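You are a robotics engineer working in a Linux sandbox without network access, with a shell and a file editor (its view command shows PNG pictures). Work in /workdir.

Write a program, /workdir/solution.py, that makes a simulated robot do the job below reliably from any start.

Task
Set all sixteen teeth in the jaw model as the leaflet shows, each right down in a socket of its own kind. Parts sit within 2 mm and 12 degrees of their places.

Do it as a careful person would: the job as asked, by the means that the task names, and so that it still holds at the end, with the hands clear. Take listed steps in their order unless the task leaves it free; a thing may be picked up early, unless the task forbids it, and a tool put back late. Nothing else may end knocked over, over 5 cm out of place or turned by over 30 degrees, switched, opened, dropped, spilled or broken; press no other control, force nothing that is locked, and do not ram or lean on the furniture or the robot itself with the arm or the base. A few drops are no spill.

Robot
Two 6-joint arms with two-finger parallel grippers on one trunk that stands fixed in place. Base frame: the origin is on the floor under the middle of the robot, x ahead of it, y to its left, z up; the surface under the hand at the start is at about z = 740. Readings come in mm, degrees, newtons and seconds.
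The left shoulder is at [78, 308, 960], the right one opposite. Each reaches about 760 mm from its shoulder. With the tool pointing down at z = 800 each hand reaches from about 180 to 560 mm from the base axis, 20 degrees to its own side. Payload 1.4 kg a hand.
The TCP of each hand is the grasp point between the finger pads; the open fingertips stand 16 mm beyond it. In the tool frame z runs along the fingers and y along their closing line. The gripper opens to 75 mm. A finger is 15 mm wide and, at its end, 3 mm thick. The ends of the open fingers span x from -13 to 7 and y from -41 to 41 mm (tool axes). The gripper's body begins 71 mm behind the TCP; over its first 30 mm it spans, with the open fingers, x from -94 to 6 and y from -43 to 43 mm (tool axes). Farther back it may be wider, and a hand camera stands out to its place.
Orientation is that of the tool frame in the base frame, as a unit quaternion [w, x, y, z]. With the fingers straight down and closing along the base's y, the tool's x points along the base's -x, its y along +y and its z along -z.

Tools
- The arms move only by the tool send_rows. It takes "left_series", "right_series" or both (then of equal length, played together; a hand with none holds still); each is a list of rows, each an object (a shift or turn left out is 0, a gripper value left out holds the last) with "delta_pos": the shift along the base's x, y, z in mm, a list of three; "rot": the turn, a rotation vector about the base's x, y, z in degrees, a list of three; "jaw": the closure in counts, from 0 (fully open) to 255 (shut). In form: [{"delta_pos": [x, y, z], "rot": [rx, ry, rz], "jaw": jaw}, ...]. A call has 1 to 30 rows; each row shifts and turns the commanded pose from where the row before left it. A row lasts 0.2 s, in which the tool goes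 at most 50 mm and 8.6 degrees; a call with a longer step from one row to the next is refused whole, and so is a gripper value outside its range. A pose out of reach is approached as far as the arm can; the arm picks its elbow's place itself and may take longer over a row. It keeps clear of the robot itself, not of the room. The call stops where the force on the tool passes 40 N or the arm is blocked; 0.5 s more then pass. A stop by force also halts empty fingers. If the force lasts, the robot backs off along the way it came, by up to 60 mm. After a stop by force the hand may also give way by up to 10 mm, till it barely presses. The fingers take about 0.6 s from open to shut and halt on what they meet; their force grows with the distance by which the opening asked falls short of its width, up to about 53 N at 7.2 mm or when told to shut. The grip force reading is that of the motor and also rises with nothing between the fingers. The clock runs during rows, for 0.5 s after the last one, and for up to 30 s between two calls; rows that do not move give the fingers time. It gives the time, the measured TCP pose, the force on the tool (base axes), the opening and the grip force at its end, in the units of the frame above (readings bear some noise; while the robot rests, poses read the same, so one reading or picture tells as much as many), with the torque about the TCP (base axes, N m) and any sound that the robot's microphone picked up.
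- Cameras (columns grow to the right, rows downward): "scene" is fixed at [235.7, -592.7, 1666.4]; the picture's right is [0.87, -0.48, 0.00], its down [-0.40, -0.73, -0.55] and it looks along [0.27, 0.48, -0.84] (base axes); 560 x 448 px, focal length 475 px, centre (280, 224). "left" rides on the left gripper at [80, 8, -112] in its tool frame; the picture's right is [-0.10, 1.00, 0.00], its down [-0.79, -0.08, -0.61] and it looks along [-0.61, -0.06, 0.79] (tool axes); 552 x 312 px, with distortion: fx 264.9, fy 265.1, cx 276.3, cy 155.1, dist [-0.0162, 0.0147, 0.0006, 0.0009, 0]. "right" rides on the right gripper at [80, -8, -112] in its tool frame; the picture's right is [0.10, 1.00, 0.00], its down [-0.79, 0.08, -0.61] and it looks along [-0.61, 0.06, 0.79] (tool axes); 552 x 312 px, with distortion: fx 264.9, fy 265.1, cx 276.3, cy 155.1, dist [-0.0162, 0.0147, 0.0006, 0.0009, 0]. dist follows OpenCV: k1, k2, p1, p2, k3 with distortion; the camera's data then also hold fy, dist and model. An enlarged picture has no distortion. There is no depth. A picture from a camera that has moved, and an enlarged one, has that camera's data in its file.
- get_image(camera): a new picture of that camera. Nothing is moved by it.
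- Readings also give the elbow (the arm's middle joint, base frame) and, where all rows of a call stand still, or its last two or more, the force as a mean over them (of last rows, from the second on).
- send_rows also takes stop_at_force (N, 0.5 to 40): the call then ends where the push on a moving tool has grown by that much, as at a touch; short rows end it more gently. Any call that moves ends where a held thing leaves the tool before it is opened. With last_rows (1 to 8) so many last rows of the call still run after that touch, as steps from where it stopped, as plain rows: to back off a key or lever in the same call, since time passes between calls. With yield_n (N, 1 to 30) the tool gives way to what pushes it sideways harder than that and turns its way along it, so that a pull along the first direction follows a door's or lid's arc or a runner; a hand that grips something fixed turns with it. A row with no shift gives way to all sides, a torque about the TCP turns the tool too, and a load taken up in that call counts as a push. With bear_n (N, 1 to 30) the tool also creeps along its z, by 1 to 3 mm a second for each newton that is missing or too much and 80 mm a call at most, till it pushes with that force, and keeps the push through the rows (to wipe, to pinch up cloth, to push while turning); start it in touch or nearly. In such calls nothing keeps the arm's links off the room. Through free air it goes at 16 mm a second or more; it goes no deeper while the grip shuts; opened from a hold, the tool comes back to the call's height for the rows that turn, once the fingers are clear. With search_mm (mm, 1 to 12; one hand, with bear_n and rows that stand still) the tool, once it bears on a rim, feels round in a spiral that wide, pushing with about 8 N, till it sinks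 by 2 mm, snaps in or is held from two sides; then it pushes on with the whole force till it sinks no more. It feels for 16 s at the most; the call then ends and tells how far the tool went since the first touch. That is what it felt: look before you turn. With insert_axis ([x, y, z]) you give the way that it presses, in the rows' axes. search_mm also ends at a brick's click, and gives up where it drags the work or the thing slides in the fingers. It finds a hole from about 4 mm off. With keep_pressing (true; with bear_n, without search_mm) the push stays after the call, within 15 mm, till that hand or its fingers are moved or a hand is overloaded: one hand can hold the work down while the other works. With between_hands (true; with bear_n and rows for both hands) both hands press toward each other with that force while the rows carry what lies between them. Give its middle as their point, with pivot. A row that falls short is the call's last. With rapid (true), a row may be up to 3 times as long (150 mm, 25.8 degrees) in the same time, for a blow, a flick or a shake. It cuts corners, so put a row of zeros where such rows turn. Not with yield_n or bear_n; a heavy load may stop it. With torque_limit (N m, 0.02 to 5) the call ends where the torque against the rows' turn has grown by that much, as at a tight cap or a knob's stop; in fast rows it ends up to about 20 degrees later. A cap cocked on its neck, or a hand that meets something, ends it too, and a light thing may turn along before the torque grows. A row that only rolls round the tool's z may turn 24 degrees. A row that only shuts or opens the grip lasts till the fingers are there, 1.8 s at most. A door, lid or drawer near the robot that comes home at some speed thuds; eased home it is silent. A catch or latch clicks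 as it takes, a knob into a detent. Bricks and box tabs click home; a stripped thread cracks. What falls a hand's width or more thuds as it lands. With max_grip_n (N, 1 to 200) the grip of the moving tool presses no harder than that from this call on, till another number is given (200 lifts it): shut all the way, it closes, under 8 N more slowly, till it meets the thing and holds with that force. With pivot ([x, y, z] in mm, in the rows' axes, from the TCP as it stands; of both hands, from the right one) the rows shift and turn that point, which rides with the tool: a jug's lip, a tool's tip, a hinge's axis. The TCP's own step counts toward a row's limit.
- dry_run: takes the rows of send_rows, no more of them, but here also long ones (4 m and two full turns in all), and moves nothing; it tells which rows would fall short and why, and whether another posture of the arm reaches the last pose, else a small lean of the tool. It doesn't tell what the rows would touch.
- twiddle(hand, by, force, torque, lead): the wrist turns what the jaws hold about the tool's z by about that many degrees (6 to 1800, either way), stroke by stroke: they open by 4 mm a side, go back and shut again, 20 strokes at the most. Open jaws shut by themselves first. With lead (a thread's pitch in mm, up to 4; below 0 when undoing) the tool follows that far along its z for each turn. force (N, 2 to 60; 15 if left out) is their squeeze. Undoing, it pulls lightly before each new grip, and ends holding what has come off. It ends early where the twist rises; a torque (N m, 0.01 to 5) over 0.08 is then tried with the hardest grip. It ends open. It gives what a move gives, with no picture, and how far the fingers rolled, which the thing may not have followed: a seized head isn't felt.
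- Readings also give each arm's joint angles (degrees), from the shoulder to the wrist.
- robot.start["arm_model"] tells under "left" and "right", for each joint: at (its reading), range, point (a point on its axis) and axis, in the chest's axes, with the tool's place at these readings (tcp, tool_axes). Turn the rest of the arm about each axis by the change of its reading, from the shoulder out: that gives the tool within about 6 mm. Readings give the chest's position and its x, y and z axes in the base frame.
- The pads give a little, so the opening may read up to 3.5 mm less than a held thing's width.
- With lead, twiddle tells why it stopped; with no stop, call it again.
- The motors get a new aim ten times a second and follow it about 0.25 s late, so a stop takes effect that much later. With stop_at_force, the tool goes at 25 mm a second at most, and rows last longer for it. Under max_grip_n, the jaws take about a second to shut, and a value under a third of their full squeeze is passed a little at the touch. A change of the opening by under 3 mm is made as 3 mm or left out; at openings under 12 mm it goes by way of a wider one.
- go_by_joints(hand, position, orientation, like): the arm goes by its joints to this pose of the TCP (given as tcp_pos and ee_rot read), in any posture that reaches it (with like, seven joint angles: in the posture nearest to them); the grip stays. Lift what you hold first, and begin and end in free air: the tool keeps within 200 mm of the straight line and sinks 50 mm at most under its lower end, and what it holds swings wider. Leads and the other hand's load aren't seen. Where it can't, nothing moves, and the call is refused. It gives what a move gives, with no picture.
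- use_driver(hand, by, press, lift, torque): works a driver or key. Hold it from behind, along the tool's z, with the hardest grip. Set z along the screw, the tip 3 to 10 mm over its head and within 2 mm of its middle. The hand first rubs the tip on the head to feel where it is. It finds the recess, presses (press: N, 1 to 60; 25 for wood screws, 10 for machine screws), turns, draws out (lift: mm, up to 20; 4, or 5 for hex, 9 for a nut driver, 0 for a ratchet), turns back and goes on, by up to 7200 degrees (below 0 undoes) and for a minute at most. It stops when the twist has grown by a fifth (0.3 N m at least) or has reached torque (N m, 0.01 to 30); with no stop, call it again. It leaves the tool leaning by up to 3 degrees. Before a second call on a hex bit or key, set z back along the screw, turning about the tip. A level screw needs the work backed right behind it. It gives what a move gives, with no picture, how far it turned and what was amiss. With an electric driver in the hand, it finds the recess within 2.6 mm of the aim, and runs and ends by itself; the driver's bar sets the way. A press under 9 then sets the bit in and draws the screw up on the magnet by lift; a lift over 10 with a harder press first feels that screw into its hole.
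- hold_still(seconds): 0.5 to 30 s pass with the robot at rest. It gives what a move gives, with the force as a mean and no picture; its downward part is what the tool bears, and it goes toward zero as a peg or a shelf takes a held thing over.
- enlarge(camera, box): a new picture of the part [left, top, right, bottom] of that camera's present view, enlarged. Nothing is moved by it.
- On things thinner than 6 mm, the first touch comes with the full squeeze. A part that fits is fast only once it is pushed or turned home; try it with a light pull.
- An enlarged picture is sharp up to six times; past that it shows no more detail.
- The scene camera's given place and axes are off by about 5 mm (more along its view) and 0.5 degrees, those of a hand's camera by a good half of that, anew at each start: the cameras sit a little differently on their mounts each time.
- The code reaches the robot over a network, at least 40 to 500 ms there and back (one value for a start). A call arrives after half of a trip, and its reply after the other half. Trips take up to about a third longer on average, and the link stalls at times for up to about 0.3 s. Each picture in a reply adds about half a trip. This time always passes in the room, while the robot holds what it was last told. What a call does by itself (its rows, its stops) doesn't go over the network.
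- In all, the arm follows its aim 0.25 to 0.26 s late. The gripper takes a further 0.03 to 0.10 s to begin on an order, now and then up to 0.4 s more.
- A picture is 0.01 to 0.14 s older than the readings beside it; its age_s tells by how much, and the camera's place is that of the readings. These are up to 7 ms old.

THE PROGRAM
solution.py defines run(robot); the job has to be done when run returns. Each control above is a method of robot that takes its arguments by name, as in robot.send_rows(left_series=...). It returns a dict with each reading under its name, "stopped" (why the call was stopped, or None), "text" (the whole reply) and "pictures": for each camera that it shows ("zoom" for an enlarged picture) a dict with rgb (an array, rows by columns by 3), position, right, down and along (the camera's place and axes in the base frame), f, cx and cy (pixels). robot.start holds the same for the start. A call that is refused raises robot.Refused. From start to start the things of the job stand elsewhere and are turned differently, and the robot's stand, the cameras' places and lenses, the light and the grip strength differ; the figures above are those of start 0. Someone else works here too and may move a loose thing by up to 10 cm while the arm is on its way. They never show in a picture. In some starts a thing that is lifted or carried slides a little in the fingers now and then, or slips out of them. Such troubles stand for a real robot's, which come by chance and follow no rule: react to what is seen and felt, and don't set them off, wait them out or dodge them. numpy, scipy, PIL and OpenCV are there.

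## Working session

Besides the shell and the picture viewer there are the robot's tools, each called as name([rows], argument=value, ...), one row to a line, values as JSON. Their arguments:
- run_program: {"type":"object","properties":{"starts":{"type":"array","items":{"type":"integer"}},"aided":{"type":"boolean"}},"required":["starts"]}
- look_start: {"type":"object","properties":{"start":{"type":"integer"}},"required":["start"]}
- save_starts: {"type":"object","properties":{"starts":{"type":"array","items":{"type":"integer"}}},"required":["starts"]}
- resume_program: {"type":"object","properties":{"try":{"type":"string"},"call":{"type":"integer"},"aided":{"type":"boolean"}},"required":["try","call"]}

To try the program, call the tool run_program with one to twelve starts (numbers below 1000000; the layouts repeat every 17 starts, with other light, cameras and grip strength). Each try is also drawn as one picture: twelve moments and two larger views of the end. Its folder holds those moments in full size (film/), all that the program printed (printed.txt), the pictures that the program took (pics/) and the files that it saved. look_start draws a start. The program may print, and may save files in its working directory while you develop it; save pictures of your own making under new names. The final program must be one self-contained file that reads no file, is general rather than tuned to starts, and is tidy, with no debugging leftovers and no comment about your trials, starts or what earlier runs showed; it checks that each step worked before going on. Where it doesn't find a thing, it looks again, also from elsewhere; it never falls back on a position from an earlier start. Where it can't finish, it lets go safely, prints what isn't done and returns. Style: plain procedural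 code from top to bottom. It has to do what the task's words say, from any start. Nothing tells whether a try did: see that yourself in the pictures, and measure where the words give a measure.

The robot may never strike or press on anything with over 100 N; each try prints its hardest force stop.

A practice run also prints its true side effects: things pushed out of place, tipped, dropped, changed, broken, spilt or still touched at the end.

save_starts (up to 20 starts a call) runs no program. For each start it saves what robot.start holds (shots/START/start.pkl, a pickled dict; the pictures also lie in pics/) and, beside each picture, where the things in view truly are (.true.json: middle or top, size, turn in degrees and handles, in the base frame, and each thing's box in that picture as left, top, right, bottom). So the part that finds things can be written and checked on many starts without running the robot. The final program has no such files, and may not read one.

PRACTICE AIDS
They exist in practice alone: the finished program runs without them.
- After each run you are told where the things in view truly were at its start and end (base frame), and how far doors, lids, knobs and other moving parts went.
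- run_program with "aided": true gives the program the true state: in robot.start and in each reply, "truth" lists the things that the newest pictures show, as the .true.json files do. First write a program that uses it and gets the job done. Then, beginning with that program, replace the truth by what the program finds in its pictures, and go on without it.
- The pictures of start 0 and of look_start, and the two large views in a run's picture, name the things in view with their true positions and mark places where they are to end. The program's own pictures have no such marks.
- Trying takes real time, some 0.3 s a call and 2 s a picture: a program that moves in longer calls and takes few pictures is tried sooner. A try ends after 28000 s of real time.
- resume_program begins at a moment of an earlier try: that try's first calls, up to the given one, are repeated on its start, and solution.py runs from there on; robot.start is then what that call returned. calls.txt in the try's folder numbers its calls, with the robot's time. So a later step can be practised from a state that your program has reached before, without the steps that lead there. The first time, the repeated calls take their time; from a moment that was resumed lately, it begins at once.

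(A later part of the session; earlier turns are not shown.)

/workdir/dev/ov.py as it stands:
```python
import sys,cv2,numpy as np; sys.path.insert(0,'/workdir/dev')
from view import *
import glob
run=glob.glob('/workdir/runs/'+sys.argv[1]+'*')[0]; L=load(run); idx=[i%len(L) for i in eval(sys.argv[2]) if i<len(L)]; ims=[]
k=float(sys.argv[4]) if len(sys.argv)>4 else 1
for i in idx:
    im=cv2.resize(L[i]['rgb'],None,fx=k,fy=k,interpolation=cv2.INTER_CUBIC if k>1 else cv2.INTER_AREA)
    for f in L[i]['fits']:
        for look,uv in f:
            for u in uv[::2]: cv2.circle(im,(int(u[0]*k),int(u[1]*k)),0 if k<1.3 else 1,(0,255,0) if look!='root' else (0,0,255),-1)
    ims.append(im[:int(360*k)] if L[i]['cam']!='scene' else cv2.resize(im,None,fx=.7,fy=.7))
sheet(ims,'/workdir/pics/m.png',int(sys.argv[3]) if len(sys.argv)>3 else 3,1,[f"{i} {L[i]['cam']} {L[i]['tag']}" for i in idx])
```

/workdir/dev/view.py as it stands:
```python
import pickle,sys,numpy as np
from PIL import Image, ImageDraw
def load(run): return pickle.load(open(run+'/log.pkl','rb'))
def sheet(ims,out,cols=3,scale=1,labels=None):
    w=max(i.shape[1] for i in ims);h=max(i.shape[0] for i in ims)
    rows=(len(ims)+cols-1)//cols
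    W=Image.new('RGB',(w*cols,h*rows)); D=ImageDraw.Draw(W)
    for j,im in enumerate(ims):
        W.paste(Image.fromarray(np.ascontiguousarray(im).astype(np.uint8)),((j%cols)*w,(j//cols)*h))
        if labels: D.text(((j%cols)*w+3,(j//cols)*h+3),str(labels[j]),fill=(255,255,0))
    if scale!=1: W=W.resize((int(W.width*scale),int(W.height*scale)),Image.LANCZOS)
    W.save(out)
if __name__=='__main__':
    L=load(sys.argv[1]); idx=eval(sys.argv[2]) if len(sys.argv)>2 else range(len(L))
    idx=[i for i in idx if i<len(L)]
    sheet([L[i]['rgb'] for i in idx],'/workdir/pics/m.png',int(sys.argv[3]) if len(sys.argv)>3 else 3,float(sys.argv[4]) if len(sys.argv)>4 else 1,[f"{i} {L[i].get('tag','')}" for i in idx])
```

run_program(starts=[0,2,3,4,5,6,7,8,9,10,11,12], aided=true)

```text
start 0: the program ran to its end; ended at 878 s after 463 calls; force stops 0; side effects: none; picture: runs/012_start0/film.png
truly, at the start (base frame, mm): incisor tooth middle [396.0, -395.0, 776.0], turned -74.0 degrees; incisor tooth middle [567.0, 264.0, 776.0], turned -91.0 degrees; incisor tooth middle [632.0, 204.0, 776.0], turned -91.0 degrees; incisor tooth middle [443.0, -321.0, 776.0], turned -74.0 degrees; canine tooth middle [635.0, 320.0, 778.0], turned -91.0 degrees; canine tooth middle [413.0, -451.0, 778.0], turned -74.0 degrees; premolar tooth middle [566.0, 206.0, 774.0], turned -91.0 degrees; premolar tooth middle [363.0, -284.0, 774.0], turned -74.0 degrees; premolar tooth middle [460.0, -376.0, 774.0], turned -74.0 degrees; premolar tooth middle [630.0, 146.0, 774.0], turned -91.0 degrees; molar tooth middle [569.0, 322.0, 773.0], turned -91.0 degrees; molar tooth middle [476.0, -432.0, 773.0], turned -74.0 degrees; molar tooth middle [380.0, -339.0,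 773.0], turned -74.0 degrees; molar tooth middle [633.0, 262.0, 773.0], turned -91.0 degrees; wisdom tooth middle [427.0, -265.0, 772.0], turned -74.0 degrees; wisdom tooth middle [564.0, 148.0, 772.0], turned -91.0 degrees
truly, at the end (base frame, mm): incisor tooth middle [504.0, -74.0, 802.0], turned 90.0 degrees; incisor tooth middle [507.0, -94.0, 802.0], turned -72.0 degrees; incisor tooth middle [506.0, -53.0, 802.0], turned -105.0 degrees; incisor tooth middle [515.0, -33.0, 802.0], turned 57.0 degrees; canine tooth middle [532.0, -18.0, 804.0], turned -150.0 degrees; canine tooth middle [519.0, -114.0, 804.0], turned -45.0 degrees; premolar tooth middle [577.0, -1.0, 800.0], turned 12.0 degrees; premolar tooth middle [554.0, -8.0, 800.0], turned 19.0 degrees; premolar tooth middle [559.0, -141.0, 800.0], turned -27.0 degrees; premolar tooth middle [538.0, -129.0, 800.0], turned -34.0 degrees; molar tooth middle [644.0, 8.0, 799.0], turned -174.0 degrees; molar tooth middle [621.0, -168.0, 799.0], turned -20.0 degrees; molar tooth middle [587.0, -154.0, 799.0], turned -23.0 degrees; molar tooth middle [607.0, 4.0, 799.0], turned -172.0 degrees; wisdom tooth middle [652.0, -180.0, 798.0], turned -20.0 degrees; wisdom tooth middle [677.0, 11.0, 798.0], turned 6.0 degrees

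start 2: the program ran to its end; ended at 820 s after 464 calls; force stops 0; side effects: none; picture: runs/012_start2/film.png
truly, at the start (base frame, mm): incisor tooth middle [474.0, -309.0, 776.0], turned -80.0 degrees; incisor tooth middle [503.0, 351.0, 776.0], turned -79.0 degrees; incisor tooth middle [579.0, 306.0, 776.0], turned -79.0 degrees; incisor tooth middle [528.0, -240.0, 776.0], turned -79.0 degrees; canine tooth middle [557.0, 420.0, 778.0], turned -79.0 degrees; canine tooth middle [484.0, -366.0, 778.0], turned -79.0 degrees; premolar tooth middle [514.0, 294.0, 774.0], turned -79.0 degrees; premolar tooth middle [453.0, -195.0, 774.0], turned -79.0 degrees; premolar tooth middle [539.0, -297.0, 774.0], turned -79.0 degrees; premolar tooth middle [589.0, 249.0, 774.0], turned -79.0 degrees; molar tooth middle [492.0, 408.0, 773.0], turned -79.0 degrees; molar tooth middle [549.0, -354.0, 773.0], turned -79.0 degrees; molar tooth middle [463.0, -252.0, 773.0], turned -79.0 degrees; molar tooth middle [568.0, 363.0, 773.0], turned -79.0 degrees; wisdom tooth middle [518.0, -183.0, 772.0], turned -79.0 degrees; wisdom tooth middle [524.0, 237.0, 772.0], turned -79.0 degrees
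truly, at the end (base frame, mm): incisor tooth middle [519.0, 41.0, 802.0], turned 86.0 degrees; incisor tooth middle [528.0, 0.0, 802.0], turned -61.0 degrees; incisor tooth middle [521.0, 21.0, 802.0], turned -78.0 degrees; incisor tooth middle [524.0, 62.0, 802.0], turned 69.0 degrees; canine tooth middle [543.0, -16.0, 804.0], turned 147.0 degrees; canine tooth middle [537.0, 80.0, 804.0], turned 42.0 degrees; premolar tooth middle [557.0, 95.0, 800.0], turned 30.0 degrees; premolar tooth middle [565.0, -28.0, 800.0], turned 157.0 degrees; premolar tooth middle [588.0, -35.0, 800.0], turned -16.0 degrees; premolar tooth middle [579.0, 105.0, 800.0], turned 24.0 degrees; molar tooth middle [643.0, 128.0, 799.0], turned -164.0 degrees; molar tooth middle [654.0, -49.0, 799.0], turned -10.0 degrees; molar tooth middle [618.0, -42.0, 799.0], turned -12.0 degrees; molar tooth middle [607.0, 116.0, 799.0], turned 20.0 degrees; wisdom tooth middle [687.0, -55.0, 798.0], turned 171.0 degrees; wisdom tooth middle [675.0, 137.0, 798.0], turned 16.0 degrees

start 3: the program ran to its end; ended at 140 s after 72 calls; force stops 0; side effects: jaw l8 is still touched; picture: runs/012_start3/film.png
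truly, at the start (base frame, mm): incisor tooth middle [341.0, -401.0, 776.0], turned -116.0 degrees; incisor tooth middle [545.0, 179.0, 776.0], turned -72.0 degrees; incisor tooth middle [625.0, 143.0, 776.0], turned -72.0 degrees; incisor tooth middle [426.0, -378.0, 776.0], turned -116.0 degrees; canine tooth middle [590.0, 254.0, 778.0], turned -72.0 degrees; canine tooth middle [316.0, -453.0, 778.0], turned -116.0 degrees; premolar tooth middle [563.0, 123.0, 774.0], turned -72.0 degrees; premolar tooth middle [392.0, -297.0, 774.0], turned -116.0 degrees; premolar tooth middle [401.0, -430.0, 774.0], turned -116.0 degrees; premolar tooth middle [643.0, 88.0, 774.0], turned -72.0 degrees; molar tooth middle [527.0, 234.0, 773.0], turned -72.0 degrees; molar tooth middle [375.0, -482.0, 773.0], turned -116.0 degrees; molar tooth middle [367.0, -349.0, 773.0], turned -116.0 degrees; molar tooth middle [608.0, 199.0, 773.0], turned -72.0 degrees; wisdom tooth middle [452.0, -326.0, 772.0], turned -116.0 degrees; wisdom tooth middle [580.0, 68.0, 772.0], turned -72.0 degrees
truly, at the end (base frame, mm): incisor tooth middle [341.0, -401.0, 776.0], turned -116.0 degrees; incisor tooth middle [545.0, 179.0, 776.0], turned -72.0 degrees; incisor tooth middle [625.0, 143.0, 776.0], turned -72.0 degrees; incisor tooth middle [426.0, -378.0, 776.0], turned -116.0 degrees; canine tooth middle [590.0, 254.0, 778.0], turned -72.0 degrees; canine tooth middle [316.0, -453.0, 778.0], turned -116.0 degrees; premolar tooth middle [563.0, 123.0, 774.0], turned -72.0 degrees; premolar tooth middle [392.0, -297.0, 774.0], turned -116.0 degrees; premolar tooth middle [401.0, -430.0, 774.0], turned -116.0 degrees; premolar tooth middle [643.0, 88.0, 774.0], turned -72.0 degrees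; molar tooth middle [527.0, 234.0, 773.0], turned -72.0 degrees; molar tooth middle [375.0, -482.0, 773.0], turned -116.0 degrees; molar tooth middle [367.0, -349.0, 773.0], turned -116.0 degrees; molar tooth middle [608.0, 199.0, 773.0], turned -72.0 degrees; wisdom tooth middle [449.0, -325.0, 811.0], turned -116.0 degrees; wisdom tooth middle [623.0, -245.0, 798.0], turned -26.0 degrees
wisdom tooth the socket is out of reach 138.8

start 4: the program ran to its end; ended at 750 s after 478 calls; force stops 0; side effects: none; picture: runs/012_start4/film.png
truly, at the start (base frame, mm): incisor tooth middle [497.0, -406.0, 776.0], turned -85.0 degrees; incisor tooth middle [477.0, 252.0, 776.0], turned -92.0 degrees; incisor tooth middle [541.0, 192.0, 776.0], turned -92.0 degrees; incisor tooth middle [558.0, -342.0, 776.0], turned -85.0 degrees; canine tooth middle [544.0, 308.0, 778.0], turned -92.0 degrees; canine tooth middle [503.0, -464.0, 778.0], turned -85.0 degrees; premolar tooth middle [475.0, 194.0, 774.0], turned -92.0 degrees; premolar tooth middle [487.0, -291.0, 774.0], turned -85.0 degrees; premolar tooth middle [563.0, -400.0, 774.0], turned -85.0 degrees; premolar tooth middle [539.0, 134.0, 774.0], turned -92.0 degrees; molar tooth middle [478.0, 310.0, 773.0], turned -92.0 degrees; molar tooth middle [568.0, -458.0, 773.0], turned -85.0 degrees; molar tooth middle [492.0, -348.0, 773.0], turned -85.0 degrees; molar tooth middle [543.0, 250.0, 773.0], turned -92.0 degrees; wisdom tooth middle [553.0, -285.0, 772.0], turned -85.0 degrees; wisdom tooth middle [473.0, 136.0, 772.0], turned -92.0 degrees
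truly, at the end (base frame, mm): incisor tooth middle [500.0, -48.0, 802.0], turned 76.0 degrees; incisor tooth middle [501.0, -90.0, 802.0], turned -71.0 degrees; incisor tooth middle [498.0, -69.0, 802.0], turned -89.0 degrees; incisor tooth middle [508.0, -29.0, 802.0], turned 58.0 degrees; canine tooth middle [514.0, -109.0, 804.0], turned 136.0 degrees; canine tooth middle [524.0, -13.0, 804.0], turned 35.0 degrees; premolar tooth middle [569.0, 5.0, 800.0], turned 14.0 degrees; premolar tooth middle [533.0, -124.0, 800.0], turned -33.0 degrees; premolar tooth middle [554.0, -136.0, 800.0], turned -25.0 degrees; premolar tooth middle [546.0, -2.0, 800.0], turned 20.0 degrees; molar tooth middle [636.0, 16.0, 799.0], turned -173.0 degrees; molar tooth middle [617.0, -161.0, 799.0], turned -19.0 degrees; molar tooth middle [582.0, -148.0, 799.0], turned -22.0 degrees; molar tooth middle [600.0, 10.0, 799.0], turned 10.0 degrees; wisdom tooth middle [649.0, -172.0, 798.0], turned -19.0 degrees; wisdom tooth middle [669.0, 20.0, 798.0], turned 6.0 degrees

start 5: the program ran to its end; ended at 765 s after 459 calls; force stops 0; side effects: none; picture: runs/012_start5/film.png
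truly, at the start (base frame, mm): incisor tooth middle [496.0, -308.0, 776.0], turned -81.0 degrees; incisor tooth middle [521.0, 378.0, 776.0], turned -63.0 degrees; incisor tooth middle [606.0, 355.0, 776.0], turned -63.0 degrees; incisor tooth middle [552.0, -241.0, 776.0], turned -81.0 degrees; canine tooth middle [554.0, 459.0, 778.0], turned -63.0 degrees; canine tooth middle [505.0, -365.0, 778.0], turned -81.0 degrees; premolar tooth middle [547.0, 326.0, 774.0], turned -63.0 degrees; premolar tooth middle [478.0, -194.0, 774.0], turned -81.0 degrees; premolar tooth middle [561.0, -298.0, 774.0], turned -81.0 degrees; premolar tooth middle [632.0, 303.0, 774.0], turned -63.0 degrees; molar tooth middle [495.0, 429.0, 773.0], turned -63.0 degrees; molar tooth middle [570.0, -355.0, 773.0], turned -81.0 degrees; molar tooth middle [487.0, -251.0, 773.0], turned -81.0 degrees; molar tooth middle [580.0, 407.0, 773.0], turned -63.0 degrees; wisdom tooth middle [543.0, -183.0, 772.0], turned -81.0 degrees; wisdom tooth middle [573.0, 274.0, 772.0], turned -63.0 degrees
truly, at the end (base frame, mm): incisor tooth middle [494.0, 55.0, 802.0], turned 84.0 degrees; incisor tooth middle [495.0, 34.0, 802.0], turned -80.0 degrees; incisor tooth middle [502.0, 15.0, 802.0], turned -62.0 degrees; incisor tooth middle [499.0, 76.0, 802.0], turned 68.0 degrees; canine tooth middle [517.0, -2.0, 804.0], turned -35.0 degrees; canine tooth middle [513.0, 94.0, 804.0], turned 40.0 degrees; premolar tooth middle [534.0, 108.0, 800.0], turned 29.0 degrees; premolar tooth middle [539.0, -14.0, 800.0], turned 156.0 degrees; premolar tooth middle [562.0, -23.0, 800.0], turned -18.0 degrees; premolar tooth middle [555.0, 118.0, 800.0], turned 23.0 degrees; molar tooth middle [584.0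, 129.0, 799.0], turned 19.0 degrees; molar tooth middle [627.0, -38.0, 799.0], turned -10.0 degrees; molar tooth middle [591.0, -30.0, 799.0], turned -13.0 degrees; molar tooth middle [619.0, 139.0, 799.0], turned 15.0 degrees; wisdom tooth middle [660.0, -44.0, 798.0], turned -10.0 degrees; wisdom tooth middle [651.0, 148.0, 798.0], turned 15.0 degrees

start 6: the program ran to its end; ended at 804 s after 478 calls; force stops 0; side effects: none; picture: runs/012_start6/film.png
truly, at the start (base frame, mm): incisor tooth middle [436.0, 394.0, 776.0], turned -113.0 degrees; incisor tooth middle [473.0, 314.0, 776.0], turned -113.0 degrees; incisor tooth middle [551.0, -197.0, 776.0], turned -90.0 degrees; canine tooth middle [520.0, 421.0, 778.0], turned -113.0 degrees; canine tooth middle [485.0, -313.0, 778.0], turned -90.0 degrees; premolar tooth middle [413.0, 341.0, 774.0], turned -113.0 degrees; premolar tooth middle [485.0, -139.0, 774.0], turned -90.0 degrees; premolar tooth middle [551.0, -255.0, 774.0], turned -90.0 degrees; premolar tooth middle [450.0, 261.0, 774.0], turned -113.0 degrees; molar tooth middle [459.0, 447.0, 773.0], turned -113.0 degrees; molar tooth middle [551.0, -313.0, 773.0], turned -90.0 degrees; molar tooth middle [485.0, -197.0, 773.0], turned -90.0 degrees; molar tooth middle [496.0, 368.0, 773.0], turned -113.0 degrees; wisdom tooth middle [551.0, -139.0, 772.0], turned -90.0 degrees; wisdom tooth middle [390.0, 287.0, 772.0], turned -113.0 degrees; yellow filler cap middle [290.0, 703.0, 748.0], turned 5.0 degrees
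truly, at the end (base frame, mm): incisor tooth middle [509.0, 90.0, 802.0], turned -110.0 degrees; incisor tooth middle [507.0, 48.0, 802.0], turned 103.0 degrees; incisor tooth middle [514.0, 29.0, 802.0], turned 120.0 degrees; incisor tooth middle [505.0, 69.0, 802.0], turned -93.0 degrees; canine tooth middle [530.0, 12.0, 804.0], turned 147.0 degrees; canine tooth middle [522.0, 109.0, 804.0], turned 42.0 degrees; premolar tooth middle [542.0, 123.0, 800.0], turned -149.0 degrees; premolar tooth middle [575.0, -6.0, 800.0], turned 163.0 degrees; premolar tooth middle [552.0, 1.0, 800.0], turned 159.0 degrees; premolar tooth middle [563.0, 134.0, 800.0], turned -155.0 degrees; molar tooth middle [592.0, 146.0, 799.0], turned -160.0 degrees; molar tooth middle [605.0, -13.0, 799.0], turned -10.0 degrees; molar tooth middle [641.0, -19.0, 799.0], turned 172.0 degrees; molar tooth middle [626.0, 158.0, 799.0], turned -162.0 degrees; wisdom tooth middle [675.0, -24.0, 798.0], turned 172.0 degrees; wisdom tooth middle [658.0, 168.0, 798.0], turned -162.0 degrees

start 7: the program ran to its end; ended at 137 s after 65 calls; force stops 0; side effects: jaw l8 is still touched; picture: runs/012_start7/film.png
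truly, at the start (base frame, mm): incisor tooth middle [438.0, -206.0, 776.0], turned -88.0 degrees; incisor tooth middle [424.0, 443.0, 776.0], turned -41.0 degrees; incisor tooth middle [511.0, 454.0, 776.0], turned -41.0 degrees; incisor tooth middle [503.0, -146.0, 776.0], turned -88.0 degrees; canine tooth middle [424.0, 531.0, 778.0], turned -41.0 degrees; canine tooth middle [440.0, -264.0, 778.0], turned -88.0 degrees; premolar tooth middle [467.0, 404.0, 774.0], turned -41.0 degrees; premolar tooth middle [435.0, -90.0, 774.0], turned -88.0 degrees; premolar tooth middle [504.0, -204.0, 774.0], turned -88.0 degrees; premolar tooth middle [555.0, 416.0, 774.0], turned -41.0 degrees; molar tooth middle [380.0, 481.0, 773.0], turned -41.0 degrees; molar tooth middle [506.0, -262.0, 773.0], turned -88.0 degrees; molar tooth middle [437.0, -148.0, 773.0], turned -88.0 degrees; molar tooth middle [467.0, 492.0, 773.0], turned -41.0 degrees; wisdom tooth middle [501.0, -88.0, 772.0], turned -88.0 degrees; wisdom tooth middle [511.0, 366.0, 772.0], turned -41.0 degrees
truly, at the end (base frame, mm): incisor tooth middle [438.0, -206.0, 776.0], turned -88.0 degrees; incisor tooth middle [424.0, 443.0, 776.0], turned -41.0 degrees; incisor tooth middle [511.0, 454.0, 776.0], turned -41.0 degrees; incisor tooth middle [503.0, -146.0, 776.0], turned -88.0 degrees; canine tooth middle [424.0, 531.0, 778.0], turned -41.0 degrees; canine tooth middle [440.0, -264.0, 778.0], turned -88.0 degrees; premolar tooth middle [467.0, 404.0, 774.0], turned -41.0 degrees; premolar tooth middle [435.0, -90.0, 774.0], turned -88.0 degrees; premolar tooth middle [504.0, -204.0, 774.0], turned -88.0 degrees; premolar tooth middle [555.0, 416.0, 774.0], turned -41.0 degrees; molar tooth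 middle [380.0, 481.0, 773.0], turned -41.0 degrees; molar tooth middle [506.0, -262.0, 773.0], turned -88.0 degrees; molar tooth middle [437.0, -148.0, 773.0], turned -88.0 degrees; molar tooth middle [467.0, 492.0, 773.0], turned -41.0 degrees; wisdom tooth middle [639.0, 58.0, 831.0], turned 0.0 degrees; wisdom tooth middle [609.0, 252.0, 798.0], turned 26.0 degrees
wisdom tooth lost sight of the jaw 135.2

start 8: the program ran to its end; ended at 730 s after 425 calls; force stops 0; side effects: none; picture: runs/012_start8/film.png
truly, at the start (base frame, mm): incisor tooth middle [323.0, -346.0, 776.0], turned -101.0 degrees; incisor tooth middle [458.0, 281.0, 776.0], turned -102.0 degrees; incisor tooth middle [510.0, 210.0, 776.0], turned -102.0 degrees; incisor tooth middle [398.0, -301.0, 776.0], turned -101.0 degrees; canine tooth middle [534.0, 324.0, 778.0], turned -102.0 degrees; canine tooth middle [312.0, -403.0, 778.0], turned -101.0 degrees; premolar tooth middle [445.0, 224.0, 774.0], turned -102.0 degrees; premolar tooth middle [344.0, -232.0, 774.0], turned -101.0 degrees; premolar tooth middle [388.0, -358.0, 774.0], turned -101.0 degrees; premolar tooth middle [498.0, 153.0, 774.0], turned -102.0 degrees; molar tooth middle [470.0, 337.0, 773.0], turned -102.0 degrees; molar tooth middle [377.0, -415.0, 773.0], turned -101.0 degrees; molar tooth middle [334.0, -289.0, 773.0], turned -101.0 degrees; molar tooth middle [522.0, 267.0, 773.0], turned -102.0 degrees; wisdom tooth middle [409.0, -244.0, 772.0], turned -101.0 degrees; wisdom tooth middle [433.0, 167.0, 772.0], turned -102.0 degrees
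truly, at the end (base frame, mm): incisor tooth middle [496.0, -31.0, 802.0], turned 55.0 degrees; incisor tooth middle [486.0, -92.0, 802.0], turned 106.0 degrees; incisor tooth middle [484.0, -71.0, 802.0], turned 88.0 degrees; incisor tooth middle [487.0, -50.0, 802.0], turned -107.0 degrees; canine tooth middle [498.0, -112.0, 804.0], turned 133.0 degrees; canine tooth middle [514.0, -16.0, 804.0], turned -152.0 degrees; premolar tooth middle [537.0, -7.0, 800.0], turned -163.0 degrees; premolar tooth middle [517.0, -128.0, 800.0], turned 144.0 degrees; premolar tooth middle [537.0, -141.0, 800.0], turned -29.0 degrees; premolar tooth middle [560.0, -1.0, 800.0], turned 11.0 degrees; molar tooth middle [627.0, 6.0, 799.0], turned -176.0 degrees; molar tooth middle [598.0, -169.0, 799.0], turned -22.0 degrees; molar tooth middle [564.0, -154.0, 799.0], turned -25.0 degrees; molar tooth middle [590.0, 3.0, 799.0], turned -174.0 degrees; wisdom tooth middle [660.0, 9.0, 798.0], turned 3.0 degrees; wisdom tooth middle [630.0, -181.0, 798.0], turned 158.0 degrees

start 9: the program ran to its end; ended at 862 s after 450 calls; force stops 0; side effects: none; picture: runs/012_start9/film.png
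truly, at the start (base frame, mm): incisor tooth middle [430.0, -217.0, 776.0], turned -109.0 degrees; incisor tooth middle [522.0, 427.0, 776.0], turned -97.0 degrees; incisor tooth middle [580.0, 361.0, 776.0], turned -97.0 degrees; incisor tooth middle [511.0, -183.0, 776.0], turned -109.0 degrees; canine tooth middle [595.0, 476.0, 778.0], turned -97.0 degrees; canine tooth middle [411.0, -272.0, 778.0], turned -109.0 degrees; premolar tooth middle [514.0, 370.0, 774.0], turned -97.0 degrees; premolar tooth middle [467.0, -107.0, 774.0], turned -109.0 degrees; premolar tooth middle [492.0, -238.0, 774.0], turned -109.0 degrees; premolar tooth middle [572.0, 304.0, 774.0], turned -97.0 degrees; molar tooth middle [529.0, 485.0, 773.0], turned -97.0 degrees; molar tooth middle [474.0, -293.0, 773.0], turned -109.0 degrees; molar tooth middle [448.0, -162.0, 773.0], turned -109.0 degrees; molar tooth middle [587.0, 419.0, 773.0], turned -97.0 degrees; wisdom tooth middle [529.0, -128.0, 772.0], turned -109.0 degrees; wisdom tooth middle [507.0, 312.0, 772.0], turned -97.0 degrees
truly, at the end (base frame, mm): incisor tooth middle [494.0, 127.0, 802.0], turned -106.0 degrees; incisor tooth middle [495.0, 86.0, 802.0], turned 107.0 degrees; incisor tooth middle [504.0, 67.0, 802.0], turned 125.0 degrees; incisor tooth middle [492.0, 107.0, 802.0], turned -89.0 degrees; canine tooth middle [521.0, 51.0, 804.0], turned 151.0 degrees; canine tooth middle [504.0, 147.0, 804.0], turned -132.0 degrees; premolar tooth middle [523.0, 163.0, 800.0], turned -144.0 degrees; premolar tooth middle [544.0, 43.0, 800.0], turned 164.0 degrees; premolar tooth middle [568.0, 37.0, 800.0], turned 171.0 degrees; premolar tooth middle [543.0, 177.0, 800.0], turned -148.0 degrees; molar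 tooth middle [571.0, 190.0, 799.0], turned -155.0 degrees; molar tooth middle [598.0, 34.0, 799.0], turned 175.0 degrees; molar tooth middle [635.0, 31.0, 799.0], turned -3.0 degrees; molar tooth middle [605.0, 206.0, 799.0], turned -157.0 degrees; wisdom tooth middle [635.0, 218.0, 798.0], turned -157.0 degrees; wisdom tooth middle [668.0, 29.0, 798.0], turned 177.0 degrees

start 10: the program ran to its end; ended at 719 s after 428 calls; force stops 0; side effects: none; picture: runs/012_start10/film.png
truly, at the start (base frame, mm): incisor tooth middle [467.0, -342.0, 776.0], turned -122.0 degrees; incisor tooth middle [524.0, 291.0, 776.0], turned -85.0 degrees; incisor tooth middle [595.0, 239.0, 776.0], turned -85.0 degrees; incisor tooth middle [554.0, -328.0, 776.0], turned -122.0 degrees; canine tooth middle [585.0, 355.0, 778.0], turned -85.0 degrees; canine tooth middle [437.0, -391.0, 778.0], turned -122.0 degrees; premolar tooth middle [529.0, 234.0, 774.0], turned -85.0 degrees; premolar tooth middle [529.0, -243.0, 774.0], turned -122.0 degrees; premolar tooth middle [523.0, -377.0, 774.0], turned -122.0 degrees; premolar tooth middle [600.0, 181.0, 774.0], turned -85.0 degrees; molar tooth middle [520.0, 349.0, 773.0], turned -85.0 degrees; molar tooth middle [492.0, -426.0, 773.0], turned -122.0 degrees; molar tooth middle [498.0, -293.0, 773.0], turned -122.0 degrees; molar tooth middle [590.0, 297.0, 773.0], turned -85.0 degrees; wisdom tooth middle [585.0, -279.0, 772.0], turned -122.0 degrees; wisdom tooth middle [534.0, 176.0, 772.0], turned -85.0 degrees
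truly, at the end (base frame, mm): incisor tooth middle [511.0, -39.0, 802.0], turned -103.0 degrees; incisor tooth middle [512.0, -80.0, 802.0], turned -71.0 degrees; incisor tooth middle [508.0, -59.0, 802.0], turned -89.0 degrees; incisor tooth middle [518.0, -19.0, 802.0], turned -122.0 degrees; canine tooth middle [535.0, -3.0, 804.0], turned -148.0 degrees; canine tooth middle [525.0, -99.0, 804.0], turned 136.0 degrees; premolar tooth middle [557.0, 7.0, 800.0], turned 20.0 degrees; premolar tooth middle [544.0, -114.0, 800.0], turned 148.0 degrees; premolar tooth middle [565.0, -126.0, 800.0], turned 154.0 degrees; premolar tooth middle [580.0, 14.0, 800.0], turned 14.0 degrees; molar tooth middle [610.0, 20.0, 799.0], turned -171.0 degrees; molar tooth middle [628.0, -151.0, 799.0], turned 161.0 degrees; molar tooth middle [593.0, -138.0, 799.0], turned 159.0 degrees; molar tooth middle [647.0, 25.0, 799.0], turned 6.0 degrees; wisdom tooth middle [659.0, -162.0, 798.0], turned 161.0 degrees; wisdom tooth middle [680.0, 29.0, 798.0], turned 6.0 degrees

start 11: the program ran to its end; ended at 661 s after 418 calls; force stops 0; side effects: none; picture: runs/012_start11/film.png
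truly, at the start (base frame, mm): incisor tooth middle [459.0, -216.0, 776.0], turned -66.0 degrees; incisor tooth middle [363.0, 407.0, 776.0], turned -42.0 degrees; incisor tooth middle [450.0, 417.0, 776.0], turned -42.0 degrees; incisor tooth middle [495.0, -136.0, 776.0], turned -66.0 degrees; canine tooth middle [365.0, 495.0, 778.0], turned -42.0 degrees; canine tooth middle [482.0, -269.0, 778.0], turned -66.0 degrees; premolar tooth middle [406.0, 368.0, 774.0], turned -42.0 degrees; premolar tooth middle [411.0, -111.0, 774.0], turned -66.0 degrees; premolar tooth middle [519.0, -189.0, 774.0], turned -66.0 degrees; premolar tooth middle [493.0, 378.0, 774.0], turned -42.0 degrees; molar tooth middle [320.0, 446.0, 773.0], turned -42.0 degrees; molar tooth middle [543.0, -242.0, 773.0], turned -66.0 degrees; molar tooth middle [435.0, -163.0, 773.0], turned -66.0 degrees; molar tooth middle [407.0, 456.0, 773.0], turned -42.0 degrees; wisdom tooth middle [471.0, -83.0, 772.0], turned -66.0 degrees; wisdom tooth middle [449.0, 329.0, 772.0], turned -42.0 degrees
truly, at the end (base frame, mm): incisor tooth middle [482.0, 149.0, 802.0], turned 76.0 degrees; incisor tooth middle [480.0, 128.0, 802.0], turned -88.0 degrees; incisor tooth middle [484.0, 108.0, 802.0], turned -71.0 degrees; incisor tooth middle [494.0, 89.0, 802.0], turned -53.0 degrees; canine tooth middle [512.0, 74.0, 804.0], turned -26.0 degrees; canine tooth middle [493.0, 170.0, 804.0], turned 49.0 degrees; premolar tooth middle [511.0, 186.0, 800.0], turned 37.0 degrees; premolar tooth middle [535.0, 66.0, 800.0], turned -15.0 degrees; premolar tooth middle [558.0, 61.0, 800.0], turned -9.0 degrees; premolar tooth middle [531.0, 199.0, 800.0], turned 31.0 degrees; molar tooth middle [558.0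, 214.0, 799.0], turned 26.0 degrees; molar tooth middle [588.0, 58.0, 799.0], turned -4.0 degrees; molar tooth middle [625.0, 56.0, 799.0], turned -1.0 degrees; molar tooth middle [591.0, 230.0, 799.0], turned 23.0 degrees; wisdom tooth middle [659.0, 55.0, 798.0], turned -2.0 degrees; wisdom tooth middle [622.0, 243.0, 798.0], turned 23.0 degrees

start 12: the program ran to its end; ended at 265 s after 139 calls; force stops 0; side effects: jaw l6 is still touched; picture: runs/012_start12/film.png
truly, at the start (base frame, mm): incisor tooth middle [430.0, -304.0, 776.0], turned -105.0 degrees; incisor tooth middle [514.0, 291.0, 776.0], turned -94.0 degrees; incisor tooth middle [576.0, 228.0, 776.0], turned -94.0 degrees; incisor tooth middle [508.0, -265.0, 776.0], turned -105.0 degrees; canine tooth middle [585.0, 344.0, 778.0], turned -94.0 degrees; canine tooth middle [415.0, -361.0, 778.0], turned -105.0 degrees; premolar tooth middle [510.0, 233.0, 774.0], turned -94.0 degrees; premolar tooth middle [459.0, -192.0, 774.0], turned -105.0 degrees; premolar tooth middle [494.0, -321.0, 774.0], turned -105.0 degrees; premolar tooth middle [572.0, 170.0, 774.0], turned -94.0 degrees; molar tooth middle [519.0, 349.0, 773.0], turned -94.0 degrees; molar tooth middle [479.0, -377.0, 773.0], turned -105.0 degrees; molar tooth middle [444.0, -248.0, 773.0], turned -105.0 degrees; molar tooth middle [580.0, 286.0, 773.0], turned -94.0 degrees; wisdom tooth middle [523.0, -209.0, 772.0], turned -105.0 degrees; wisdom tooth middle [506.0, 175.0, 772.0], turned -94.0 degrees
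truly, at the end (base frame, mm): incisor tooth middle [430.0, -304.0, 776.0], turned -105.0 degrees; incisor tooth middle [514.0, 291.0, 776.0], turned -94.0 degrees; incisor tooth middle [576.0, 228.0, 776.0], turned -94.0 degrees; incisor tooth middle [508.0, -265.0, 776.0], turned -105.0 degrees; canine tooth middle [585.0, 344.0, 778.0], turned -94.0 degrees; canine tooth middle [415.0, -361.0, 778.0], turned -105.0 degrees; premolar tooth middle [510.0, 233.0, 774.0], turned -94.0 degrees; premolar tooth middle [459.0, -192.0, 774.0], turned -105.0 degrees; premolar tooth middle [494.0, -321.0, 774.0], turned -105.0 degrees; premolar tooth middle [572.0, 170.0, 774.0], turned -94.0 degrees; molar tooth middle [630.0, 95.0, 828.0], turned -165.0 degrees; molar tooth middle [479.0, -377.0, 773.0], turned -105.0 degrees; molar tooth middle [580.0, 286.0, 773.0], turned -94.0 degrees; wisdom tooth middle [654.0, 89.0, 798.0], turned 12.0 degrees; jaw model middle [595.0, -8.0, 785.0], turned -90.0 degrees; tooth holder middle [545.0, 260.0, 758.0], turned -94.0 degrees
wisdom tooth lost sight of the jaw 177.1
molar lost sight of the jaw 263.4
```

```bash
cd /workdir; for s in 3 7 12; do echo "=== $s"; grep -v steer runs/012_start$s/trace.txt | cut -c1-210 | grep -v '^SEATS'; done
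```

```text
=== 3
   pic 2 study share 0.99/381 att 0 jaw moved [12.3  50.21 -5.33]
   pic 5 measure_camera share 0.91/69 att  tool moved [ 0.8  -1.02 -0.47]
   pic 4 study share 0.89/257 att 0 tray 1 moved [ 3.18 23.36  7.75]
   pic 6 study share 0.87/277 att 0 tray 1 moved [-0.84 -0.14 -0.15]
   pic 7 study share 0.99/386 att 0 jaw moved [-4.05  6.33  3.03]
   pic 8 study share 0.99/459 att 0 jaw moved [ 0.28  1.43 -0.02]
   pic 10 measure_camera share 1.00/70 att  tool moved [2.72 3.75 0.28]
   pic 9 study share 0.99/262 att 0 tray 2 moved [-13.2    2.56  -0.31]
   pic 11 study share 0.91/308 att 0 tray 2 moved [ 0.11  1.2  -2.38]
   pic 12 study share 1.00/395 att 0 jaw moved [-0.12  1.16  0.46]
   pic 13 study share 1.00/455 att 0 jaw moved [ 0.21  0.41 -0.26]
PICK call 27 t 69.3 right tray 1#19:wis -> jaw#15:wis [ 1 42  0] cost 2.6 seat [568.68  56.43 776.04] -> [ 608.75 -259.21  801.93]
   pic 14 track share 0.66/633 att 14 tray 1 moved [2.22 2.64 2.87]
   pic 15 track share 0.76/500 att 0 tray 1 moved [-0.23 -0.43  0.9 ]
   pic 16 see_held share 0.67/99 att  held moved [0.3  0.32 0.97] x [ 0.25  0.24  0.9   1.77 -1.03 -0.06]
  PLACE cost [0.9] at [0. 0. 4.] rot [0. 0. 0.] gap 26.0
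   pic 17 track share 0.95/278 att 0 jaw moved [-1.48  0.73 -0.78]
   pic 18 track share 0.98/336 att 0 jaw moved [-1.06  0.02  1.58]
   pic 18 see_held share 0.72/99 att  held moved [0.4  0.5  1.01] x [ 0.34  0.34  0.99  1.92 -1.28 -0.  ]
   pic 19 track share 0.99/321 att 0 jaw moved [-0.17 -0.31  0.22]
   pic 19 see_held share 0.69/99 att  held moved [0.37 0.36 0.69] x [ 0.32  0.25  0.68  1.11 -1.1  -0.04]
   pic 20 track share 0.97/338 att 0 jaw moved [ 0.93 -0.31  0.07]
   pic 20 see_held share 0.71/99 att  held moved [0.38 0.42 0.94] x [ 0.32  0.29  0.94  1.94 -1.28 -0.  ]
   pic 21 track share 0.93/387 att 0 jaw moved [-0.61 -0.03  0.16]
PICK call 62 t 121.4 right tray 2#28:wis -> jaw#7:wis [ 0 45  0] cost 2.6 seat [ 434.16 -336.64  775.96] -> [655.97 -71.24 801.93]
   pic 22 track share 0.81/603 att 0 tray 2 moved [-0.52 -0.25 -1.95]
   pic 23 track share 0.80/175 att 0 tray 2 moved [0.2  0.62 0.45]
   pic 24 see_held share 0.72/101 att  held moved [-0.73  0.07  0.07] x [-0.49  0.04  0.23  0.61  2.5   0.23]
  PLACE cost [inf] at [0. 0. 0.] rot [0. 0. 0.] gap 25.6
TROUBLE the socket is out of reach
END 138.8 {'scene': [0.0, 0.0, 0.0, 0.0, 0.0, 0.0], 'tooth': [-0.5, 0.0, 0.2, 0.6, 2.5, 0.2], 'jaw': [476.3, -124.5, 802.1, -14.3], 'tray 1': [575.0, 149.0, 776.1, -73.1], 'tray 2': [366.3, -399.3, 775.8, -116.
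=== 7
   pic 3 measure_camera share 0.99/69 att  tool moved [-2.59 -3.25  3.45]
   pic 2 study share 1.00/428 att 0 jaw moved [ 8.36  0.03 10.97]
   pic 4 study share 1.00/244 att 0 tray 1 moved [-14.11 -10.45  -1.87]
   pic 5 study share 0.85/280 att 3 tray 1 moved [ 0.6  -0.32  2.3 ]
   pic 6 study share 1.00/399 att 0 jaw moved [ 0.78 -1.05  0.7 ]
   pic 7 study share 1.00/451 att 0 jaw moved [0.43 1.59 0.33]
   pic 9 measure_camera share 1.00/68 att  tool moved [-1.86  2.96 -0.54]
   pic 8 study share 1.00/269 att 0 tray 2 moved [-13.77  -7.41   1.44]
   pic 10 study share 0.86/308 att 0 tray 2 moved [-0.02  1.14 -0.26]
   pic 11 study share 1.00/357 att 0 jaw moved [11.8   5.66  1.7 ]
   pic 12 study share 1.00/456 att 0 jaw moved [ 0.93 -1.28  1.  ]
PICK call 24 t 65.1 left tray 1#19:wis -> jaw#7:wis [ 0 21  0] cost 0.5 seat [508.18 363.09 775.92] -> [606.92 247.22 802.09]
   pic 13 track share 0.95/585 att 0 tray 1 moved [ 1.11 -1.58 -0.48]
   pic 14 track share 0.94/173 att 0 tray 1 moved [ 0.23  0.12 -0.2 ]
   pic 15 see_held share 0.71/93 att  held moved [ 0.27  0.15 -0.09] x [ 0.2   0.14  0.01 -0.04 -1.24 -0.  ]
  PLACE cost [0.5] at [0. 0. 4.] rot [0. 0. 0.] gap 25.9
   pic 16 track share 1.00/233 att 0 jaw moved [0.21 0.46 0.1 ]
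   pic 17 track share 0.81/103 att 1 jaw moved [7.21 4.96 6.03]
   pic 17 see_held share 0.59/93 att  held moved [ 0.26  0.02 -0.01] x [ 0.21  0.02  0.09  0.05 -2.33  0.  ]
   pic 18 track share 0.78/125 att 0 jaw moved [1.77 0.25 0.95]
PICK call 49 t 109.1 left tray 2#28:wis -> jaw#15:wis [ 0 39  0] cost 1.2 seat [497.82 -94.16 775.99] -> [651.94  59.72 802.1 ]
   pic 19 track share 0.83/430 att 1 tray 2 moved [  3.06 -11.64  -3.28]
   pic 20 track share 0.87/577 att 0 tray 2 moved [ 1.74 -0.1   1.05]
   pic 21 see_held share 0.78/100 att  held moved [0.69 0.16 0.93] x [ 0.6   0.16  0.9  -0.27 -1.46  0.09]
  PLACE cost [1.47] at [0. 0. 4.] rot [0. 0. 0.] gap 25.9
   pic 22 track share 0.84/216 att 0 jaw moved [-4.49 -0.18 -1.95]
TROUBLE lost sight of the jaw
END 135.2 {'scene': [0.0, 0.0, 0.0, 0.0, 0.0, 0.0], 'tooth': [0.6, 0.2, 0.9, -0.3, -1.5, 0.1], 'jaw': [472.9, 117.8, 802.3, 13.4], 'tray 1': [464.7, 447.0, 775.9, -41.5], 'tray 2': [466.3, -182.6, 775.8, -88.3]
=== 12
   pic 3 measure_camera share 1.00/69 att  tool moved [-1.09 -5.59 -0.97]
   pic 2 study share 1.00/427 att 1 jaw moved [-13.95  -0.32 -12.04]
   pic 5 measure_camera share 0.96/69 att  tool moved [-2.61  2.53  0.13]
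   pic 4 study share 1.00/263 att 0 tray 1 moved [-1.08 -5.52  1.45]
   pic 6 study share 0.84/297 att 39 tray 1 moved [-0.93  1.1   0.35]
   pic 7 study share 0.99/399 att 0 jaw moved [-9.45 -6.53  1.59]
   pic 8 study share 1.00/452 att 0 jaw moved [ 0.67 -1.3   0.2 ]
   pic 9 study share 0.95/275 att 0 tray 2 moved [ 6.54 -1.44  1.37]
   pic 10 study share 0.88/312 att 0 tray 2 moved [ 0.97  0.71 -1.67]
   pic 11 study share 0.99/387 att 0 jaw moved [ 0.07 -0.59  0.64]
   pic 12 study share 1.00/454 att 0 jaw moved [-0.21  0.23 -0.75]
PICK call 29 t 74.0 right tray 1#20:wis -> jaw#15:wis [ 0 42  0] cost 1.0 seat [ 527.93 -207.6   776.03] -> [ 659.49 -101.71  801.82]
   pic 13 track share 0.86/679 att 0 tray 1 moved [ 0.65 -1.39 -1.42]
   pic 14 track share 0.80/182 att 0 tray 1 moved [0.32 0.62 0.17]
   pic 15 see_held share 0.72/100 att  held moved [-0.58 -0.19  0.  ] x [-0.36 -0.16  0.14 -0.24  1.75  0.06]
  PLACE cost [0.57] at [0. 0. 4.] rot [  0.  -0. 180.] gap 25.8
   pic 16 track share 1.00/296 att 0 jaw moved [-0.25 -0.17 -0.46]
   pic 17 track share 0.99/87 att 0 jaw moved [ 0.11 -0.07  1.38]
   pic 17 see_held share 0.74/100 att  held moved [-0.32 -0.09 -0.37] x [-0.17 -0.03 -0.24 -1.29  1.01 -0.12]
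   pic 18 track share 1.00/80 att 0 jaw moved [-0.92  0.48 -0.52]
   pic 18 see_held share 0.54/100 att  held moved [-0.28 -0.07 -0.29] x [-0.14 -0.04 -0.15 -0.54  1.84 -0.13]
   pic 19 track share 0.84/93 att 0 jaw moved [ 0.08 -0.32  0.59]
PICK call 63 t 128.5 left tray 2#27:wis -> jaw#7:wis [ 0 45  0] cost 1.7 seat [509.03 177.32 776.14] -> [659.48  90.36 801.86]
   pic 20 track share 0.86/643 att 0 tray 2 moved [-0.17  0.49  2.86]
   pic 21 track share 0.83/175 att 0 tray 2 moved [-0.18  0.27 -1.5 ]
   pic 22 see_held share 0.59/102 att  held moved [0.62 0.33 0.96] x [ 0.54  0.25  0.87  1.26 -0.39  0.04]
  PLACE cost [0.77] at [0. 0. 4.] rot [0. 0. 0.] gap 25.8
   pic 23 track share 0.88/322 att 0 jaw moved [ 0.31 -1.45  2.33]
   pic 24 track share 0.57/77 att 19 jaw moved [ -3.07 -15.46   2.01]
   pic 24 see_held share 0.50/102 att  held moved [0.14 0.29 0.58] x [0.17 0.22 0.5  1.42 0.01 0.07]
TROUBLE lost sight of the jaw
PICK call 93 t 180.7 right tray 1#17:mol -> jaw#14:mol [ 0 36  0] cost 0.8 seat [ 448.46 -247.85  775.97] -> [626.44 -95.9  801.82]
   pic 28 track share 0.87/566 att 0 tray 1 moved [-0.01 -0.09 -1.23]
   pic 29 track share 0.82/265 att 0 tray 1 moved [ 0.04  0.09 -0.11]
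   pic 30 see_held share 0.71/109 att  held moved [-0.07  0.11  0.16] x [-0.07  0.09  0.2   0.93  1.36  0.15]
  PLACE cost [0.49] at [0. 0. 4.] rot [  0.  -0. 180.] gap 29.8
   pic 31 track share 0.90/335 att 0 jaw moved [ 0.3  -0.23  0.57]
   pic 32 track share 0.94/100 att 0 jaw moved [-0.31  0.62  0.63]
   pic 32 see_held share 0.72/109 att  held moved [ 0.15 -0.04  0.08] x [ 0.12 -0.05  0.09  0.28  0.9   0.12]
   pic 33 track share 0.91/93 att 0 jaw moved [-0.56 -0.04 -0.34]
   pic 33 see_held share 0.71/109 att  held moved [ 0.14 -0.07  0.05] x [ 0.11 -0.08  0.07  0.28  0.86  0.15]
   pic 34 track share 0.82/141 att 0 jaw moved [-0.13  0.41  0.47]
PICK call 122 t 230.8 left tray 2#24:mol -> jaw#6:mol [ 0 42  0] cost 1.0 seat [523.42 351.51 776.18] -> [627.84  82.13 801.86]
   pic 35 track share 0.74/651 att 0 tray 2 moved [-11.86  -1.98  -0.93]
   pic 36 track share 0.58/198 att 19 tray 2 moved [-0.67  0.15  0.74]
   pic 37 see_held share 0.70/111 att  held moved [-0.17  0.3   0.2 ] x [-0.13  0.28  0.26  0.8   1.27 -0.18]
  PLACE cost [0.66] at [0. 0. 4.] rot [  0.  -0. 180.] gap 29.8
   pic 38 track share 0.81/369 att 0 jaw moved [ 1.12  3.22 -0.66]
TROUBLE lost sight of the jaw
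END 263.4 {'scene': [0.0, 0.0, 0.0, 0.0, 0.0, 0.0], 'tooth': [-0.1, 0.3, 0.2, 0.8, 1.3, -0.2], 'jaw': [498.9, -6.3, 801.9, -0.7], 'tray 1': [472.7, -284.3, 775.9, -104.8], 'tray 2': [550.5, 263.2, 776.2, -94.4]
```

```bash
cd /workdir && python3 dev/ov.py 012_start7 "[16,17,18,22,23,24]" 3 1.0 && cp pics/m.png pics/m1.png && python3 dev/ov.py 012_start12 "[23,24,25,36,38,39]" 3 1.0
```

```text
(no output)
```

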